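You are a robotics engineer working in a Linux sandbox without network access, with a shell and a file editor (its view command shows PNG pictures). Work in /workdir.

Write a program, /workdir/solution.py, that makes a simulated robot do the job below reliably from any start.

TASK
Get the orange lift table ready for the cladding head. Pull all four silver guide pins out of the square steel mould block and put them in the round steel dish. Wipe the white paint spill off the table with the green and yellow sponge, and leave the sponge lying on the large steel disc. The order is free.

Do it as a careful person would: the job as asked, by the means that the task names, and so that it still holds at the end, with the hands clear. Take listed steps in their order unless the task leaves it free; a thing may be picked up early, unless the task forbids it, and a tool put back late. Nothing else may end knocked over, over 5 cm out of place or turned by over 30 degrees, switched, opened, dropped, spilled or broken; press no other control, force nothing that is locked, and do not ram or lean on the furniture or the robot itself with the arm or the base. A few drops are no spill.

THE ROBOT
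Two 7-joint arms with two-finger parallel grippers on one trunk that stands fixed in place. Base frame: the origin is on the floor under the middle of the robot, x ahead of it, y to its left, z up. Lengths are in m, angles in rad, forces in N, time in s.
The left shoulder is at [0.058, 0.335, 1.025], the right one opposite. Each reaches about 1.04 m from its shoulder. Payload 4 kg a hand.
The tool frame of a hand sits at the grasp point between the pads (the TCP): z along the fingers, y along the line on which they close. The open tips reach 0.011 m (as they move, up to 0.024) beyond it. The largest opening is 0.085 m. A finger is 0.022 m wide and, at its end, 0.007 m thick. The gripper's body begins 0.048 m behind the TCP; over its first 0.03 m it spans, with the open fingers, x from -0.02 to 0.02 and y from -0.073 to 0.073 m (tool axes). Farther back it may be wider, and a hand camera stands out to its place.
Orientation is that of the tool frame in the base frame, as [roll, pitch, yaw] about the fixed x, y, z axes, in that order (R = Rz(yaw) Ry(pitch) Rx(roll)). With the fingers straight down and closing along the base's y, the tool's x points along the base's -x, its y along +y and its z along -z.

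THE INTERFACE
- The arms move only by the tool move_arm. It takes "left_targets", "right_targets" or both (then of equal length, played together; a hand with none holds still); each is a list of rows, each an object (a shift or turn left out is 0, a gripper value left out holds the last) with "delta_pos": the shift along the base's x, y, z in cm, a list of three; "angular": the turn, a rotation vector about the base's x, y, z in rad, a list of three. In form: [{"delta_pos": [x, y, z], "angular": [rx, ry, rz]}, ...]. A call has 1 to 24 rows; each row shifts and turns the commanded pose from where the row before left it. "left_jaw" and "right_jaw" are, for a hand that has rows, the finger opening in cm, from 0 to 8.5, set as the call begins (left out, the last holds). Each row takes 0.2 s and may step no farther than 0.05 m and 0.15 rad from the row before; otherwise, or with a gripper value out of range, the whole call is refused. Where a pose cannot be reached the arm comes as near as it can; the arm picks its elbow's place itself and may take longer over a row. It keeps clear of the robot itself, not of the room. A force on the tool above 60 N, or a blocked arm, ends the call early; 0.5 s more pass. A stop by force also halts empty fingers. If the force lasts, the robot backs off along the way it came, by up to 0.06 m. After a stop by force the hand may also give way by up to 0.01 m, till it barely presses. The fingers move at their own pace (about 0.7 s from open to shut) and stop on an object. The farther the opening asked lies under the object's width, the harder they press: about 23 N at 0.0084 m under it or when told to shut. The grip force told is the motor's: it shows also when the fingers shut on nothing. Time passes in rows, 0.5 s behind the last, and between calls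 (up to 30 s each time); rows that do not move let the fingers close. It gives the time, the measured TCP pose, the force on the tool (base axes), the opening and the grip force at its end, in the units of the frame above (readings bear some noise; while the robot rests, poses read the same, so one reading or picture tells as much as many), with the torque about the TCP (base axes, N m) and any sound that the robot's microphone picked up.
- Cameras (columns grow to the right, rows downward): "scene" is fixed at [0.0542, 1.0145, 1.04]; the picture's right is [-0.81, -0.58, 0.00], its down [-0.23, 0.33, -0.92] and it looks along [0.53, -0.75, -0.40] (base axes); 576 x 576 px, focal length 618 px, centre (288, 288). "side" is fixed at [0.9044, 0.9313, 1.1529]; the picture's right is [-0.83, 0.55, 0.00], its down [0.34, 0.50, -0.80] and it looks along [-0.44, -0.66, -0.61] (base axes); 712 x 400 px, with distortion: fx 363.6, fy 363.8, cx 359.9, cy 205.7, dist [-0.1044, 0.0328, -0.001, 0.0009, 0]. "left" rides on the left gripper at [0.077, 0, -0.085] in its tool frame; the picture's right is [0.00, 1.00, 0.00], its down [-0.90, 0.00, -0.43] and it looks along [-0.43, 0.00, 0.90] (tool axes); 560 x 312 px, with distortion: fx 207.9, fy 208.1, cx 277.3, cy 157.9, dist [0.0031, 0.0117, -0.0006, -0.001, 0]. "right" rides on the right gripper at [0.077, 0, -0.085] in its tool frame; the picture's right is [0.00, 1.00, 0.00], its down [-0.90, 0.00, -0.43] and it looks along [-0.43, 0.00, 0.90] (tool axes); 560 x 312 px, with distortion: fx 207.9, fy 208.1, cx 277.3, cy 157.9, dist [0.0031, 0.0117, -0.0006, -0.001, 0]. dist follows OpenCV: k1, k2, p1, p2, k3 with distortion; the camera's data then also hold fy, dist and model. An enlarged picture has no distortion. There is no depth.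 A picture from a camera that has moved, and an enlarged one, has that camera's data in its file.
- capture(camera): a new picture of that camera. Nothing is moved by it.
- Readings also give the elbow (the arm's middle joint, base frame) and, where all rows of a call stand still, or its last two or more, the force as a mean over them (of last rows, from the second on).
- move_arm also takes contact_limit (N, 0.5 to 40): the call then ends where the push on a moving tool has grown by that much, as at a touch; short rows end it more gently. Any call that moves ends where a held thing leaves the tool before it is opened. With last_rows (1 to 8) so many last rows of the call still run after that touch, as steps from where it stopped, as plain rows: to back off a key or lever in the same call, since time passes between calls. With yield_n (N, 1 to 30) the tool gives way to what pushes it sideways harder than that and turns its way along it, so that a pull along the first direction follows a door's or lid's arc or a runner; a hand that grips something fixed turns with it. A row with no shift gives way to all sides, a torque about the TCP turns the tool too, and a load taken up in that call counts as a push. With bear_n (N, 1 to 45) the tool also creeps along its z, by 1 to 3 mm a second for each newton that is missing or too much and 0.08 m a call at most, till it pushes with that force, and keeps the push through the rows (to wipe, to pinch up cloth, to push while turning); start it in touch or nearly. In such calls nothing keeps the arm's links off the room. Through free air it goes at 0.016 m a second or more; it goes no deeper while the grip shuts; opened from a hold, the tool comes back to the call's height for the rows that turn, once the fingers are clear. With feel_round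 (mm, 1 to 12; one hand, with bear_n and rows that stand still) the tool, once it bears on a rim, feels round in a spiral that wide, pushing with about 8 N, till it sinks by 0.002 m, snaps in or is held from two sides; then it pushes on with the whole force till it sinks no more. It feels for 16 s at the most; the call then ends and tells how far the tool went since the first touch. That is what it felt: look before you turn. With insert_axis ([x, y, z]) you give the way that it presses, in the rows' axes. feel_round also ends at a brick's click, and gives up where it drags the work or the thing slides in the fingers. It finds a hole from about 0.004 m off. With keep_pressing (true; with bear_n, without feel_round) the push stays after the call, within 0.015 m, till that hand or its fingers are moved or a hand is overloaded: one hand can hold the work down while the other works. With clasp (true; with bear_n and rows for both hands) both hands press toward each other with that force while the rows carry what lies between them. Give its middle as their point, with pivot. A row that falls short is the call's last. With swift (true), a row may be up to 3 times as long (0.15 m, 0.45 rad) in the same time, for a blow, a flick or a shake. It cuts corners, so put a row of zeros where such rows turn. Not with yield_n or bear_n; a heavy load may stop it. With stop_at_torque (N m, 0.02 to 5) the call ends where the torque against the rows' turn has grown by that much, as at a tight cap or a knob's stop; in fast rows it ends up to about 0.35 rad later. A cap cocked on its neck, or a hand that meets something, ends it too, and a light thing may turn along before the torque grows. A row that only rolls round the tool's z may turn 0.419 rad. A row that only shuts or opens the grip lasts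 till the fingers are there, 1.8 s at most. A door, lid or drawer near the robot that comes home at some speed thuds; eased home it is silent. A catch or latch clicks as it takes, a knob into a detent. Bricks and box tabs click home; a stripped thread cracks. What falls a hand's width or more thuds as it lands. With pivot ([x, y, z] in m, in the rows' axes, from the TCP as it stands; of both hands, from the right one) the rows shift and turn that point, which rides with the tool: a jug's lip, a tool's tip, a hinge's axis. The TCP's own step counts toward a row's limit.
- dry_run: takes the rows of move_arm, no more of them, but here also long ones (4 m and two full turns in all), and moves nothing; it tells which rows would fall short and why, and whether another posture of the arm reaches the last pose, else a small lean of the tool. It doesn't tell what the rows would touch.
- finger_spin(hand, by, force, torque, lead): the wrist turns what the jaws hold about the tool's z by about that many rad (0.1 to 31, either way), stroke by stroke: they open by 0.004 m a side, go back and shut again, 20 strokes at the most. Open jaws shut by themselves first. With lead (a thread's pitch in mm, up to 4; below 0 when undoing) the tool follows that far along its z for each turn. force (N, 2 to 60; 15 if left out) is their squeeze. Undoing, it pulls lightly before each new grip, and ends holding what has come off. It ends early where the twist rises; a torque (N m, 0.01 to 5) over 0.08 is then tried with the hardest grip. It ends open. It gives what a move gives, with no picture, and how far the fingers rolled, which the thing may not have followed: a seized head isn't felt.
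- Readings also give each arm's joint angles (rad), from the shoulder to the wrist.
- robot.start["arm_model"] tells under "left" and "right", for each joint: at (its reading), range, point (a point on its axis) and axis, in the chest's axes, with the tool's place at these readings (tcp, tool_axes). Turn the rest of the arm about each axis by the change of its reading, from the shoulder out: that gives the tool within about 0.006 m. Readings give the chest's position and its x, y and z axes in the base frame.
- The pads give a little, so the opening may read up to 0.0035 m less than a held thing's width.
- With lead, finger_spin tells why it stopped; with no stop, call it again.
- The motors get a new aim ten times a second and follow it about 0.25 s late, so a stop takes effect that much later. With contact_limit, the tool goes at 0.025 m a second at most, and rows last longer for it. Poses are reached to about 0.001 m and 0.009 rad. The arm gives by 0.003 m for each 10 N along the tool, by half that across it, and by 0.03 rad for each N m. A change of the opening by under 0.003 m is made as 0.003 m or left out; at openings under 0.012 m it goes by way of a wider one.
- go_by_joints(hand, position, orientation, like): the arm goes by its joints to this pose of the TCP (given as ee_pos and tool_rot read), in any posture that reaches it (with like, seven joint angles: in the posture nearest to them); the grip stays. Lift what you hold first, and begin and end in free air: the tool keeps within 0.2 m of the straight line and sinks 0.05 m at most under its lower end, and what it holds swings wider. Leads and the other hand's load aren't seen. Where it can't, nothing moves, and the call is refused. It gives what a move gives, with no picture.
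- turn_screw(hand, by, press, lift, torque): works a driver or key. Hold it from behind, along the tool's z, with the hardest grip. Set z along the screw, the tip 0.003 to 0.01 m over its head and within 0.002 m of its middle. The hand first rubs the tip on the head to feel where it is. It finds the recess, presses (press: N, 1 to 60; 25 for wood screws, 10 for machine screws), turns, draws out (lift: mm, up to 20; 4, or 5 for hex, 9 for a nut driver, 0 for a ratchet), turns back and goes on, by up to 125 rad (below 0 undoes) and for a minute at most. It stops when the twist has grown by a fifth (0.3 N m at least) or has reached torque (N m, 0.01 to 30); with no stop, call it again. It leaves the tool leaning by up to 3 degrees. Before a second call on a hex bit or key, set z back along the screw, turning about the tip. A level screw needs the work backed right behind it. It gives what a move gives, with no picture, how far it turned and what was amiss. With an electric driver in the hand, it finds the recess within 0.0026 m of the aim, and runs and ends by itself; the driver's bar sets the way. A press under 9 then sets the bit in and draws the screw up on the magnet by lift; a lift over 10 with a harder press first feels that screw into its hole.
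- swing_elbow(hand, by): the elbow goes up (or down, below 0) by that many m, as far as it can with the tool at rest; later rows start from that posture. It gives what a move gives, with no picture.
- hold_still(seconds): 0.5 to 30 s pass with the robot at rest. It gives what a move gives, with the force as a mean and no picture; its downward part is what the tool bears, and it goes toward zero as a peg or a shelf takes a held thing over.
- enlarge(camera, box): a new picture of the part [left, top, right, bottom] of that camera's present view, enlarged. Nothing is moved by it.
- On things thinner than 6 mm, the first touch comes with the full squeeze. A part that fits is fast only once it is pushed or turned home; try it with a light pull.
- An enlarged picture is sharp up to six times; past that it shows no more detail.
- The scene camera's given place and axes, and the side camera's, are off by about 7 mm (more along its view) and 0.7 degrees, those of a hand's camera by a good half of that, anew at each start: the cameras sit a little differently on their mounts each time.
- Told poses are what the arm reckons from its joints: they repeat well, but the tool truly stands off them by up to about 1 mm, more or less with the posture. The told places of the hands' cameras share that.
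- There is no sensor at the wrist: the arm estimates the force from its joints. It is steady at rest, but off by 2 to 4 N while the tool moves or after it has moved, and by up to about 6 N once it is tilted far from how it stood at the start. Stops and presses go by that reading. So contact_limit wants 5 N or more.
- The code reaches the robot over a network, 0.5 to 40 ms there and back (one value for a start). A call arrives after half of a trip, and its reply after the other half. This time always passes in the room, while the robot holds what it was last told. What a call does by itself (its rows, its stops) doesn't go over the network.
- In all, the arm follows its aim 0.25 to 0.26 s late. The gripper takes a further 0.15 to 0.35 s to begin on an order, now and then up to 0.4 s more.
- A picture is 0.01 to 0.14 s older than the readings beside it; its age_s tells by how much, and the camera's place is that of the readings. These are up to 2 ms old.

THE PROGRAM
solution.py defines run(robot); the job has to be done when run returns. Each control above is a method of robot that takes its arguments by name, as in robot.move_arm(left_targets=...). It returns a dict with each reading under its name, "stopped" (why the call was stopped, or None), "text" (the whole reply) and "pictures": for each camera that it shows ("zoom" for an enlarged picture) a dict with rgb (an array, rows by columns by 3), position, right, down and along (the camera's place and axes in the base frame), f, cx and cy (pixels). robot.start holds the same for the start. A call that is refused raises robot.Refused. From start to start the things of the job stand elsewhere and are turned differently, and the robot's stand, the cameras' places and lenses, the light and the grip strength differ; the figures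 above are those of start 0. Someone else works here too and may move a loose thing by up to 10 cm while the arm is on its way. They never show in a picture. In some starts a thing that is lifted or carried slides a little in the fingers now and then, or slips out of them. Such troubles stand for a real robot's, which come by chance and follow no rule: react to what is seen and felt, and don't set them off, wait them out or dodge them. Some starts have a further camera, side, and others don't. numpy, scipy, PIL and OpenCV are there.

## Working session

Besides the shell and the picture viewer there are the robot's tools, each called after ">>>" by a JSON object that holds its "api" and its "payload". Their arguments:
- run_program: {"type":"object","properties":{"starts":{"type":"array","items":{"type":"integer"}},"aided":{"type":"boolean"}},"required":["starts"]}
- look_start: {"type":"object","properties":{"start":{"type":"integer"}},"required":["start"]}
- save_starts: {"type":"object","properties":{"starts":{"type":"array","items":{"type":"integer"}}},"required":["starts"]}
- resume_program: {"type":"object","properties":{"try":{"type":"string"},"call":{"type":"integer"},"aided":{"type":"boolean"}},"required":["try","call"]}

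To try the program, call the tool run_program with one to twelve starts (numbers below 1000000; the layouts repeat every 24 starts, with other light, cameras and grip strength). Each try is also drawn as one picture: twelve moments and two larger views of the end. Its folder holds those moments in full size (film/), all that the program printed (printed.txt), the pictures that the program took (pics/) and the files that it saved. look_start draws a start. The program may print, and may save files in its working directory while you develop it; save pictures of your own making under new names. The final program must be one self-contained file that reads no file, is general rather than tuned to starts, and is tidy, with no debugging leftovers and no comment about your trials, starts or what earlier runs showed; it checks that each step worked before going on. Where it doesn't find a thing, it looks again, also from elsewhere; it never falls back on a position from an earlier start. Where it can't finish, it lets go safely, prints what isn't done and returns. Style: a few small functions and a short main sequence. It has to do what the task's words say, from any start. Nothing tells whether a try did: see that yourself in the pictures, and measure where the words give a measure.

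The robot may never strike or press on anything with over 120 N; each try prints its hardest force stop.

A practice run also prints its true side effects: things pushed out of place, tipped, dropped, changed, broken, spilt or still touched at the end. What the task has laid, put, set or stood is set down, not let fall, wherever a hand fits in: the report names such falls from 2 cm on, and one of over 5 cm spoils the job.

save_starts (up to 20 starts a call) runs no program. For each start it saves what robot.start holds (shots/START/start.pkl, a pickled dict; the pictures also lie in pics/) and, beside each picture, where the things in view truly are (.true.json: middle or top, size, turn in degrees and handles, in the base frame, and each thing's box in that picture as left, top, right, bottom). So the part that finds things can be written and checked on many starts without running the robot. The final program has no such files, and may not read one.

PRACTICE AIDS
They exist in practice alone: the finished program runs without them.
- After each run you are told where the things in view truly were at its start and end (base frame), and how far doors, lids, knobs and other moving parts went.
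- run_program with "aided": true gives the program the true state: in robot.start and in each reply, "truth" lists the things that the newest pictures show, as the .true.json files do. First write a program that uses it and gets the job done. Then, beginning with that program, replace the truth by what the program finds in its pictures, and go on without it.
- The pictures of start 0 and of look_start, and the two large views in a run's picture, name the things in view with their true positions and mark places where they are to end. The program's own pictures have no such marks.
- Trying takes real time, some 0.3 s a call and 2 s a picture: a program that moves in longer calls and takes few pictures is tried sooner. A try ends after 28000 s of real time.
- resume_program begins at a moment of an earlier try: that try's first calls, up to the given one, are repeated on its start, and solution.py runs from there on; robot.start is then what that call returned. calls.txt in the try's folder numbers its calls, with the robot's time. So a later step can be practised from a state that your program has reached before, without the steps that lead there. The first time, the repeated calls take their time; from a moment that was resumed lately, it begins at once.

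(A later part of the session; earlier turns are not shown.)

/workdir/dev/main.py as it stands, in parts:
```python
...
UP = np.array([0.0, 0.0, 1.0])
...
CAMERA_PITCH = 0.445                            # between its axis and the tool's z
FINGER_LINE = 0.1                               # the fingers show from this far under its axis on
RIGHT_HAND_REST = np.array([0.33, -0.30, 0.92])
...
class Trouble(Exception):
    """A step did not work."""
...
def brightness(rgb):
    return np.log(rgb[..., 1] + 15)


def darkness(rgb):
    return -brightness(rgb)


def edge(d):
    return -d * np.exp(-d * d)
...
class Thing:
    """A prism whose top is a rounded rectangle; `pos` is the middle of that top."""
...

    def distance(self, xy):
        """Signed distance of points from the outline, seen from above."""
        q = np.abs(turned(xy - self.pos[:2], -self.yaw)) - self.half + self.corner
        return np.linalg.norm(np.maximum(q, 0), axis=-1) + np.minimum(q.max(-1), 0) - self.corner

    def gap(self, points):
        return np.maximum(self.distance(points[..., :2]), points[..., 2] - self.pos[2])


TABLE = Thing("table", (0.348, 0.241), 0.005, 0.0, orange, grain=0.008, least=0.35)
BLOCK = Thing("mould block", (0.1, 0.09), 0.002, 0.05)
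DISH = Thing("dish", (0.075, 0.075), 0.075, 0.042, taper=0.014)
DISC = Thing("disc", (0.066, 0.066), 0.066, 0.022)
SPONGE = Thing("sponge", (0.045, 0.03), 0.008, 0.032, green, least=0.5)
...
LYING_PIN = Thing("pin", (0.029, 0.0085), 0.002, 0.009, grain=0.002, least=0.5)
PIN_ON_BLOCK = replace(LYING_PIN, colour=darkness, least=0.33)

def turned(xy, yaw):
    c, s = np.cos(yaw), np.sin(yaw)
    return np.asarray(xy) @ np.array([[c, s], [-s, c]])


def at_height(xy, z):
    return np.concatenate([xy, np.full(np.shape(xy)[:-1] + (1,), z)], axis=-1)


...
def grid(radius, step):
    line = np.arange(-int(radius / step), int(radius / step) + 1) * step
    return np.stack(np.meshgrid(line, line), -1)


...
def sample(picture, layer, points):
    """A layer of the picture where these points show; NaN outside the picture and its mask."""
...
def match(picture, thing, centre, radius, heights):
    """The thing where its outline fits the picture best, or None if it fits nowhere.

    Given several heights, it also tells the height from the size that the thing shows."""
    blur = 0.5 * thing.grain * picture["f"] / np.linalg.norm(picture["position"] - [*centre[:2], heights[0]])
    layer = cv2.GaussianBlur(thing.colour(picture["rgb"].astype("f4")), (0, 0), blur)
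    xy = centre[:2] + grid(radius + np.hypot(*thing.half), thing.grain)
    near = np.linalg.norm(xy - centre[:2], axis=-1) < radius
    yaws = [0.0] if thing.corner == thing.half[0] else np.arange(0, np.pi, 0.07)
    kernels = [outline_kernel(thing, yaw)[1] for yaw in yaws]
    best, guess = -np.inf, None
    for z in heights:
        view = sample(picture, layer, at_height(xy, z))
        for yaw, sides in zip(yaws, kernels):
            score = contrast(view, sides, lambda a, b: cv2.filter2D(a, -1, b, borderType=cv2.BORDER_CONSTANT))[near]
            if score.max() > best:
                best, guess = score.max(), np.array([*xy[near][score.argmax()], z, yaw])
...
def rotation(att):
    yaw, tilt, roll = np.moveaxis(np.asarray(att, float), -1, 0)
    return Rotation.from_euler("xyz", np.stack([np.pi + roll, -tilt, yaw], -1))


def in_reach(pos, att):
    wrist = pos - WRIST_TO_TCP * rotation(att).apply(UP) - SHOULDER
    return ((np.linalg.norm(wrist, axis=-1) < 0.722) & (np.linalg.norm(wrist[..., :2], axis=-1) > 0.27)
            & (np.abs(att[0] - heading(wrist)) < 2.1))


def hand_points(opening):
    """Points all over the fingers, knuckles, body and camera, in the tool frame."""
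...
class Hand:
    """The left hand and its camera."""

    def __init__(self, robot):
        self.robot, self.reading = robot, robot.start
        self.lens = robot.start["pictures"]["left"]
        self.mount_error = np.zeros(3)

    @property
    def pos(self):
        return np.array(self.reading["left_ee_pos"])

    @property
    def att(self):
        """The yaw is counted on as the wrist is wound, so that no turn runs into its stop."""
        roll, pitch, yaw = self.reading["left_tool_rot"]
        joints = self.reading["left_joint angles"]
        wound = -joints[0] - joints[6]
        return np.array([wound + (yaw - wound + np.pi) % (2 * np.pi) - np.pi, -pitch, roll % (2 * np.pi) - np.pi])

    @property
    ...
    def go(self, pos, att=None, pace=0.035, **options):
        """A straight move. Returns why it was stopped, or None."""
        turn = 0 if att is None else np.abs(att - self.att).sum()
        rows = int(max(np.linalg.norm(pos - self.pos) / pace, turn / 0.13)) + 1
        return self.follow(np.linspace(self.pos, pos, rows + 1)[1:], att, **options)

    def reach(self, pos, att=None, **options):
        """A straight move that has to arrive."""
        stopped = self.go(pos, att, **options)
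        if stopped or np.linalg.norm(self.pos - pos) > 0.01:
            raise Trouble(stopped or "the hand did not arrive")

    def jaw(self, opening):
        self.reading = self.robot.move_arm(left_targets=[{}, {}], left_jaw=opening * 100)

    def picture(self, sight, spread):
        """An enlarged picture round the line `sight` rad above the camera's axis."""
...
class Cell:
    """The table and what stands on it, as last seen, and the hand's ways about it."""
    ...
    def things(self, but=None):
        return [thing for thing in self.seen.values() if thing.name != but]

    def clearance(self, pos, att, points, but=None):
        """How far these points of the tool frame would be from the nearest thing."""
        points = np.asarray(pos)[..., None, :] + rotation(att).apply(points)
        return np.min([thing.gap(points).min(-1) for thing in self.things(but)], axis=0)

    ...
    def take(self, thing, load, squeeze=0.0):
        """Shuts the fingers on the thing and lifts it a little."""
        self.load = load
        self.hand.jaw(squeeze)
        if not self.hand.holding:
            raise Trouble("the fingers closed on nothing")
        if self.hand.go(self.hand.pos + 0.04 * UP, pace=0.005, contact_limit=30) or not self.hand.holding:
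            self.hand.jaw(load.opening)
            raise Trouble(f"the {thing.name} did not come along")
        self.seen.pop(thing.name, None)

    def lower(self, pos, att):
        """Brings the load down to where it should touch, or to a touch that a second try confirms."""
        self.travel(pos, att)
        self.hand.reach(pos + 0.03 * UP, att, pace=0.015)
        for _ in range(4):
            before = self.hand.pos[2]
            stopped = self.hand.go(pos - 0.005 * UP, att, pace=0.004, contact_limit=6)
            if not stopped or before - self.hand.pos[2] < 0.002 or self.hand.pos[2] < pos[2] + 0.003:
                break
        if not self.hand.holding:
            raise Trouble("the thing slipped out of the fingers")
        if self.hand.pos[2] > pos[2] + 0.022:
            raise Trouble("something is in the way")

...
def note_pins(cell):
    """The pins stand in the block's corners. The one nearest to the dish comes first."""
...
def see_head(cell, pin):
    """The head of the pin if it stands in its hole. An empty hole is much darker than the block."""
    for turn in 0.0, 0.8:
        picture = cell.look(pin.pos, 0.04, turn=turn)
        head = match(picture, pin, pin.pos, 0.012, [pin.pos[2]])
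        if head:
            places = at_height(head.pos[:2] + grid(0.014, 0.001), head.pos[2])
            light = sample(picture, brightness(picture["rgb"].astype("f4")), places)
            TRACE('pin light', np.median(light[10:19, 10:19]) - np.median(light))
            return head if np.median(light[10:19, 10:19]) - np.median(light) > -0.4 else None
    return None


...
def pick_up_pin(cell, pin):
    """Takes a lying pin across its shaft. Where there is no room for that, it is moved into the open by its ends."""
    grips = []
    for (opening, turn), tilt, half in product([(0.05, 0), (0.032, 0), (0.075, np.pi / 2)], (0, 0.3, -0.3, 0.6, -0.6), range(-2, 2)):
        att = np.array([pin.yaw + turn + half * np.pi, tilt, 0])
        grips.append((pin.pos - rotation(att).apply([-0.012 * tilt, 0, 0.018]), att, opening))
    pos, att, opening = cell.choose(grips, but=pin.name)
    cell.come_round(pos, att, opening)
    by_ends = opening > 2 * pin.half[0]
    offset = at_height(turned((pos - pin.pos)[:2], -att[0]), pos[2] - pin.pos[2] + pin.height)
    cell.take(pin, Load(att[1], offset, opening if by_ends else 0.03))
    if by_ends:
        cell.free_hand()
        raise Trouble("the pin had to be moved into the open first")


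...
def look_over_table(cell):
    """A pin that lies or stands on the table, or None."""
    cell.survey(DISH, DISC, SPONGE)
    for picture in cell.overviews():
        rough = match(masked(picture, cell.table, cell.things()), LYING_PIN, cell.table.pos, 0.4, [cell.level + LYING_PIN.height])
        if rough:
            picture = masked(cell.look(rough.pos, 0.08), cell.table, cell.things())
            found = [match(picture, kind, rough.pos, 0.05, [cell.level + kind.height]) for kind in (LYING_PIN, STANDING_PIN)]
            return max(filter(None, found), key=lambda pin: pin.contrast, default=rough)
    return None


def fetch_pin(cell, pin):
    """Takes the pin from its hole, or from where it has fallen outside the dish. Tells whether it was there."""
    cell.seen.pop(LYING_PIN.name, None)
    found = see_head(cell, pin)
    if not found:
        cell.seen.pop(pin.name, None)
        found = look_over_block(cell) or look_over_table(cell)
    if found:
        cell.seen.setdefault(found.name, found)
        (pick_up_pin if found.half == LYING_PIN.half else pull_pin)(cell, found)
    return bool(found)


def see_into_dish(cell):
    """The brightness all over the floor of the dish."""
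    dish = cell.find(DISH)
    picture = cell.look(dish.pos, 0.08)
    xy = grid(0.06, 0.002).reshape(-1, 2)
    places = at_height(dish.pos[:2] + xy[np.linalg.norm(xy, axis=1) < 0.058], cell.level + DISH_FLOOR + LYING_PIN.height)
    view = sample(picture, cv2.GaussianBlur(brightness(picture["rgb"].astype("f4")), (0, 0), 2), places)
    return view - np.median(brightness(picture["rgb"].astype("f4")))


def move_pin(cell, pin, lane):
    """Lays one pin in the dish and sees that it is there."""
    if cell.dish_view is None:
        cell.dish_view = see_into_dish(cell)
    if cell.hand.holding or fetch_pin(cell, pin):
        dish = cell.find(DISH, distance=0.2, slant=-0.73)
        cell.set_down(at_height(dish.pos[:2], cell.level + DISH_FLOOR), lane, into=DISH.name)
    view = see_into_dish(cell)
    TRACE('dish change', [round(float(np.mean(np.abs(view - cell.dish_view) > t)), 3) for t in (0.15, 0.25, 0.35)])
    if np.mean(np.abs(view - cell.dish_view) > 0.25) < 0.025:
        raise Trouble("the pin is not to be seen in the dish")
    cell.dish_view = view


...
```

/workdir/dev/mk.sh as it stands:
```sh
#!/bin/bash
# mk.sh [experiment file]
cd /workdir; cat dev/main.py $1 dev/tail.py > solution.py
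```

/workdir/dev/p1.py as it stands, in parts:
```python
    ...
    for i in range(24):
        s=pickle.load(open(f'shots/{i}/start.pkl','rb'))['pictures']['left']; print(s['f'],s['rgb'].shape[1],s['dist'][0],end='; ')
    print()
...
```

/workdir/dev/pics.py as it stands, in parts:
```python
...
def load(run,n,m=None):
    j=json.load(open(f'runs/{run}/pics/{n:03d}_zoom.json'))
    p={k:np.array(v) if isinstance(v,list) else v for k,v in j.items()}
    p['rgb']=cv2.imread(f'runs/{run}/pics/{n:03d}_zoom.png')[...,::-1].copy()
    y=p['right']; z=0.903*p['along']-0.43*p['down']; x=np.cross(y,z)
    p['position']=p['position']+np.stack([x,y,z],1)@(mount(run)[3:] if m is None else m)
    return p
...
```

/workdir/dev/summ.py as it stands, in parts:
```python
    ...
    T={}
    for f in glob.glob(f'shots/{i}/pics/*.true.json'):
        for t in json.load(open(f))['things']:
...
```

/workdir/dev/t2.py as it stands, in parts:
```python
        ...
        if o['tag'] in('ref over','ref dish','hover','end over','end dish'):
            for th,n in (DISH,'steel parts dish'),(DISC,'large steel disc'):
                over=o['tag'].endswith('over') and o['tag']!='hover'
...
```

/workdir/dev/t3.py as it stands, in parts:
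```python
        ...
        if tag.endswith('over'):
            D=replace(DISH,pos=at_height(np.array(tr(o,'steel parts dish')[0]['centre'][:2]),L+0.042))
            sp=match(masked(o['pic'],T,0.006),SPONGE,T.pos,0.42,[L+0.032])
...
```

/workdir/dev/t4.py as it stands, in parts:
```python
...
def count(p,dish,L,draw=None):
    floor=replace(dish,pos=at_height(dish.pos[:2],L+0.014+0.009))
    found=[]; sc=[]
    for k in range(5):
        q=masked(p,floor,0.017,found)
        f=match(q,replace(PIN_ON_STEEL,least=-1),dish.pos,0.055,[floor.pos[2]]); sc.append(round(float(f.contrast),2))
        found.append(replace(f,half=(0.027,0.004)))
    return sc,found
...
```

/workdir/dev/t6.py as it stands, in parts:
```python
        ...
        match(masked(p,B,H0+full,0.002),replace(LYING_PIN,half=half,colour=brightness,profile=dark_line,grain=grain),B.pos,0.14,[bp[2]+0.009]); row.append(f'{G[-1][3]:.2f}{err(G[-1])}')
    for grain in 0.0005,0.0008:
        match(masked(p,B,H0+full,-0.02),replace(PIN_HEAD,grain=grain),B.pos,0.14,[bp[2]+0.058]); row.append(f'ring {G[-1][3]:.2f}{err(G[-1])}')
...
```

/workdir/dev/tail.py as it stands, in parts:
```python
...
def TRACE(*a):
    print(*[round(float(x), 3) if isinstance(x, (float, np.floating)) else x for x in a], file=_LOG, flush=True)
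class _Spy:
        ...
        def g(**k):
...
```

```bash
cd /workdir; python - <<'E'
s=open('dev/main.py').read()
def rep(a,b):
    global s
    assert s.count(a)==1,(s.count(a),a)
    s=s.replace(a,b)
rep('FINGER_LINE = 0.1  ','FINGER_LINE = 0.06 ')
rep('''def darkness(rgb):
    return -brightness(rgb)


''','')
rep('PIN_ON_BLOCK = replace(LYING_PIN, colour=darkness, least=0.33)','PIN_ON_BLOCK = Thing("pin", (0.028, 0.0075), 0.002, 0.009, brightness, dark_line, 0.0015, 0.2)')
rep('np.median(light) > -0.4','np.median(light) > -0.15')
rep('''        self.load = load
        self.hand.jaw(squeeze)
        if not self.hand.holding:
            raise Trouble("the fingers closed on nothing")
        if self.hand.go(self.hand.pos + 0.04 * UP, pace=0.005, contact_limit=30) or not self.hand.holding:
''','''        self.load = load
        self.hand.jaw(squeeze)
        if not self.hand.holding or self.hand.go(self.hand.pos + 0.04 * UP, pace=0.005, contact_limit=30) or not self.hand.holding:
''')
rep('''        self.hand.reach(pos + 0.03 * UP, att, pace=0.015)
''','''        self.hand.reach(pos + 0.03 * UP, att, pace=0.005, contact_limit=12)
''')
rep('''    for (opening, turn), tilt, half in product([(0.05, 0), (0.032, 0), (0.075, np.pi / 2)], (0, 0.3, -0.3, 0.6, -0.6), range(-2, 2)):
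        att = np.array([pin.yaw + turn + half * np.pi, tilt, 0])
        grips.append((pin.pos - rotation(att).apply([-0.012 * tilt, 0, 0.018]), att, opening))
''','''    for opening, turn, play in (0.045, 0, 0.012), (0.03, 0, 0.012), (0.072, np.pi / 2, 0.007):
        for tilt, shift, half in product((0, 0.3, -0.3, 0.6, -0.6), (0, play, -play), range(-2, 2)):
            att = np.array([pin.yaw + turn + half * np.pi, tilt, 0])
            tips = pin.pos + at_height(turned([shift, 0], att[0]), 0.011 * abs(np.sin(tilt)) - 0.005)
            grips.append((tips - rotation(att).apply(0.023 * UP), att, opening))
''')
rep('''            return max(filter(None, found), key=lambda pin: pin.contrast, default=rough)
''','''            if any(found):
                return max(filter(None, found), key=lambda pin: pin.contrast)
''')
rep('''(pick_up_pin if found.half == LYING_PIN.half else pull_pin)(cell, found)''','''(pull_pin if found.is_round else pick_up_pin)(cell, found)''')
rep('''    def distance(self, xy):''','''    @property
    def is_round(self):
        return self.corner == self.half[0]

    def distance(self, xy):''')
rep('''[0.0] if thing.corner == thing.half[0] else''','''[0.0] if thing.is_round else''')
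rep('''    view = sample(picture, cv2.GaussianBlur(brightness(picture["rgb"].astype("f4")), (0, 0), 2), places)
    return view - np.median(brightness(picture["rgb"].astype("f4")))
''','''    return sample(picture, cv2.GaussianBlur(brightness(picture["rgb"].astype("f4")), (0, 0), 2), places)
''')
rep('''    TRACE('dish change', [round(float(np.mean(np.abs(view - cell.dish_view) > t)), 3) for t in (0.15, 0.25, 0.35)])
    if np.mean(np.abs(view - cell.dish_view) > 0.25) < 0.025:
''','''    change = view - cell.dish_view
    TRACE('dish change', np.mean(np.abs(change - np.nanmedian(change)) > 0.3))
    if np.mean(np.abs(change - np.nanmedian(change)) > 0.3) < 0.038:
''')
open('dev/main.py','w').write(s)
E
sed -i 's/for half,grain in .*:/for cov in H0+full,H:/; s/match(masked(p,B,H0+full,0.002),replace(LYING_PIN.*grain=grain),B.pos,0.14,\[bp\[2\]+0.009\])/match(masked(p,B,cov,0.002),PIN_ON_BLOCK,B.pos,0.14,[bp[2]+0.009])/; s/for grain in 0.0005,0.0008:/for grain in ():/' dev/t6.py; python dev/t6.py | tr '\n' ';'
cat > dev/geo.py <<'E'
import sys; sys.path.insert(0,'dev')
import builtins, json, glob, pickle
builtins.TRACE=lambda *a: None
from main import *
import main
class FakeRobot:
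    def __init__(s,i): s.start=pickle.load(open(f'shots/{i}/start.pkl','rb'))
def truth(i):
    T={}
    for f in glob.glob(f'shots/{i}/pics/*.true.json'):
        for t in json.load(open(f))['things']: T[(t['name'],tuple(t['centre']))]=t
    return list(T.values())
def make(i,pins=True):
    cell=Cell(FakeRobot(i)); T=truth(i); g=lambda n:[t for t in T if t['name']==n]
    B=np.array(g('mould block')[0]['centre'])
    cell.table=replace(TABLE,pos=B+[0.03,0.047,-0.025],yaw=np.pi/4)
    cell.seen[BLOCK.name]=replace(BLOCK,pos=B+[0,0,0.025],yaw=np.radians(48))
    for th,n in ((DISH,'steel parts dish'),(DISC,'large steel disc'),(SPONGE,'sponge')):
        t=g(n)[0]; yaw=0
        if n=='sponge':
            C=np.array(t['corners'])[:,:2]
            yaw=min(np.arange(0,np.pi,0.01),key=lambda y:np.abs(np.abs(turned(C-np.array(t['centre'][:2]),-y))-[0.045,0.03]).sum())
        cell.seen[th.name]=replace(th,pos=at_height(np.array(t['centre'][:2]),0.515+th.height),yaw=yaw)
    if pins: note_pins(cell)
    c=B[:2]+[0.535-0.569,0.418-0.209]
    g_=grid(0.06,0.002).reshape(-1,2); paint=c+turned(g_[(g_[:,0]/0.06)**2+(g_[:,1]/0.048)**2<1],np.pi/4)
    return cell,paint
E
cat > dev/t8.py <<'E'
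import sys; sys.path.insert(0,'dev')
from geo import *
class Got(Exception): pass
def tryit(cell,xy,yaw):
    def cr(pos,att,opening): raise Got(pos,att,opening)
    cell.come_round=cr
    try: pick_up_pin(cell,replace(LYING_PIN,pos=at_height(np.array(xy),0.524),yaw=yaw))
    except Got as g: p,a,o=g.args; return np.round(a,2),o,round(float(cell.clearance(p,a,hand_points(o))),4)
    except Trouble as t: return None
for i,xy,yaw in (8,(0.525,0.277),0.98),(15,(0.491,0.176),-0.85),(18,(0.398,0.108),-1.4),(15,(0.521,0.092),1.37):
    print(i,tryit(make(i,False)[0],xy,yaw),tryit(make(i,True)[0],xy,yaw))
rng=np.random.default_rng(0); import collections; C=collections.Counter()
for k in range(150):
    cell,_=make(k%24,False); B=cell.seen[BLOCK.name]; D=cell.seen['dish']
    while True:
        xy=B.pos[:2]+(D.pos-B.pos)[:2]*rng.uniform(0.3,1)+rng.normal(0,0.05,2); yaw=rng.uniform(0,np.pi)
        ax=xy+turned(np.array([[d,0] for d in (-0.029,0,0.029)]),yaw)
        if B.distance(ax).min()>0.008 and D.distance(ax).min()>-0.003 and cell.table.distance(xy)<0: break
    r=tryit(cell,xy,yaw); C[None if r is None else (r[1],r[2]>0.002)]+=1
print(C)
E
python dev/t8.py
```

```text
72 pin3 [85] 0.48(0,0) 0.51(0,1);76 pin2 [87] 0.30(2,13) 0.30(0,2);78 pin2 [] 0.08 0.08;80 pin2 [] 0.06 0.06;84 pin2 [] 0.07 0.07;87 pin2 [] 0.09 0.09;89 pin2 [] 0.06 0.06;90 pin2 [] 0.07 0.07;91 pin2 [] 0.12 0.12;95 pin2 [] 0.13 0.13;start100:99 [] 0.08 0.08;start102:49 [] 0.09 0.09;start102:181 [85] 0.35(0,-0) 0.35(0,-0);start102:274 [85] 0.36(0,-1) 0.36(-1,-1);start104:72 [] 0.07 0.07;start104:153 [88] 0.30(-3,2) 0.30(-3,2);start104:316 [] 0.08 0.08;start109:73 [0] 0.21(21,-8) 0.24(0,-3);start109:137 [89] 0.27(-5,-2) 0.27(-5,-2);start109:294 [] 0.08 0.08;start111:46 [] 0.09 0.09;start111:107 [] 0.09 0.09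;start111:284 [85] 0.53(1,-0) 0.54(1,1);start114:141 [] 0.05 0.05;start114:259 [] 0.06 0.06;start118:117 [84] 0.39(-2,-3) 0.39(-2,-3);start96:56 [85] 0.31(-4,2) 0.33(9,2);start96:141 [86] 0.28(-1,-1) 0.28(-1,-1);start97:70 [0] 0.11(-23,-13) 0.09(103,84);start97:187 [88, 0] 0.32(1,-0) 0.32(1,-0);start97:301 [88, 0] 0.34(1,-0) 0.34(1,-1);start98:101 [88] 0.36(-1,-3) 0.36(-1,-3);8 (array([-0.59,  0.  ,  0.  ]), 0.072, 0.0036) (array([-0.59,  0.  ,  0.  ]), 0.072, 0.0036)
15 None None
18 None None
15 None None
Counter({(0.045, True): 70, (0.072, True): 35, None: 19, (0.072, False): 13, (0.03, True): 8, (0.03, False): 4, (0.045, False): 1})
```

```bash
cd /workdir; grep -h 'match pin \[' runs/012_start114/trace.txt | awk '$(NF-1)>0.7' | head -3;  grep -h 'match pin \[' runs/012_start111/trace.txt | awk '$(NF-1)>0.7' | head -3; grep -h 'match pin \[' runs/012_start104/trace.txt | awk '$(NF-1)>0.7' | head -3; cat > dev/t9.py <<'E'
import sys; sys.path.insert(0,'dev')
from geo import *
np.set_printoptions(precision=3,suppress=True)
for i,xy,yaw in (15,(0.491,0.176),2.3),(18,(0.398,0.108),1.75):
    cell,_=make(i,False)
    def ch(grips,but=None):
        out=[]
        for pos,att,o in grips:
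            if o<0.07: continue
            P=hand_points(o); W=pos+rotation(att).apply(P)
            g=np.array([t.gap(W) for t in cell.things()]); a,b=np.unravel_index(g.argmin(),g.shape)
            out.append((round(g.min(),4),bool(in_reach(pos,att)),att,cell.things()[a].name,P[b]))
        for r in sorted([r for r in out if abs(r[2][0])<3.2],key=lambda r:-r[0])[:6]: print(r)
        raise Trouble
    cell.choose=ch
    try: pick_up_pin(cell,replace(LYING_PIN,pos=at_height(np.array(xy),0.524),yaw=yaw))
    except Trouble: print()
E
python dev/t9.py
```

```text
match pin [0.3974 0.1067 0.5231 1.7773] 0.827 0.793
match pin [0.3968 0.107  0.5231 1.8181] 0.817 0.803
match pin [0.3977 0.1066 0.5231 1.7852] 0.825 0.807
match pin [0.4869 0.1759 0.5219 2.2578] 0.716 0.708
match pin [0.4907 0.1738 0.5219 2.3335] 0.824 0.817
match pin [0.4913 0.1743 0.5219 2.3297] 0.825 0.799
match pin [0.5457 0.2606 0.5228 1.0402] 0.769 0.775
match pin [0.546  0.2602 0.5228 1.0577] 0.832 0.821
match pin [0.5449 0.2596 0.5228 1.0431] 0.796 0.8
(np.float64(-0.0039), True, array([0.729, 0.   , 0.   ]), 'mould block', array([ 0.02 , -0.036, -0.016]))
(np.float64(-0.0039), True, array([-2.412,  0.   ,  0.   ]), 'mould block', array([-0.02 ,  0.036, -0.016]))
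(np.float64(-0.0065), True, array([0.729, 0.3  , 0.   ]), 'dish', array([-0.011,  0.036,  0.   ]))
(np.float64(-0.0065), True, array([-2.412, -0.3  ,  0.   ]), 'dish', array([ 0.011, -0.036,  0.   ]))
(np.float64(-0.0072), True, array([-2.412,  0.   ,  0.   ]), 'dish', array([ 0.011, -0.036,  0.   ]))
(np.float64(-0.0072), True, array([0.729, 0.   , 0.   ]), 'dish', array([-0.011,  0.036,  0.   ]))

(np.float64(-0.0036), False, array([-2.962,  0.6  ,  0.   ]), 'dish', array([0.011, 0.036, 0.023]))
(np.float64(-0.005), False, array([-2.962,  0.3  ,  0.   ]), 'dish', array([0.011, 0.036, 0.023]))
(np.float64(-0.005), True, array([ 0.179, -0.3  ,  0.   ]), 'dish', array([-0.011, -0.036,  0.023]))
(np.float64(-0.0055), True, array([0.179, 0.   , 0.   ]), 'dish', array([-0.011, -0.036,  0.   ]))
(np.float64(-0.0055), False, array([-2.962,  0.   ,  0.   ]), 'dish', array([0.011, 0.036, 0.   ]))
(np.float64(-0.0068), True, array([ 0.179, -0.6  ,  0.   ]), 'mould block', array([ 0.095,  0.   , -0.082]))
```

```bash
cd /workdir; dev/mk.sh
```

```text
(no output)
```

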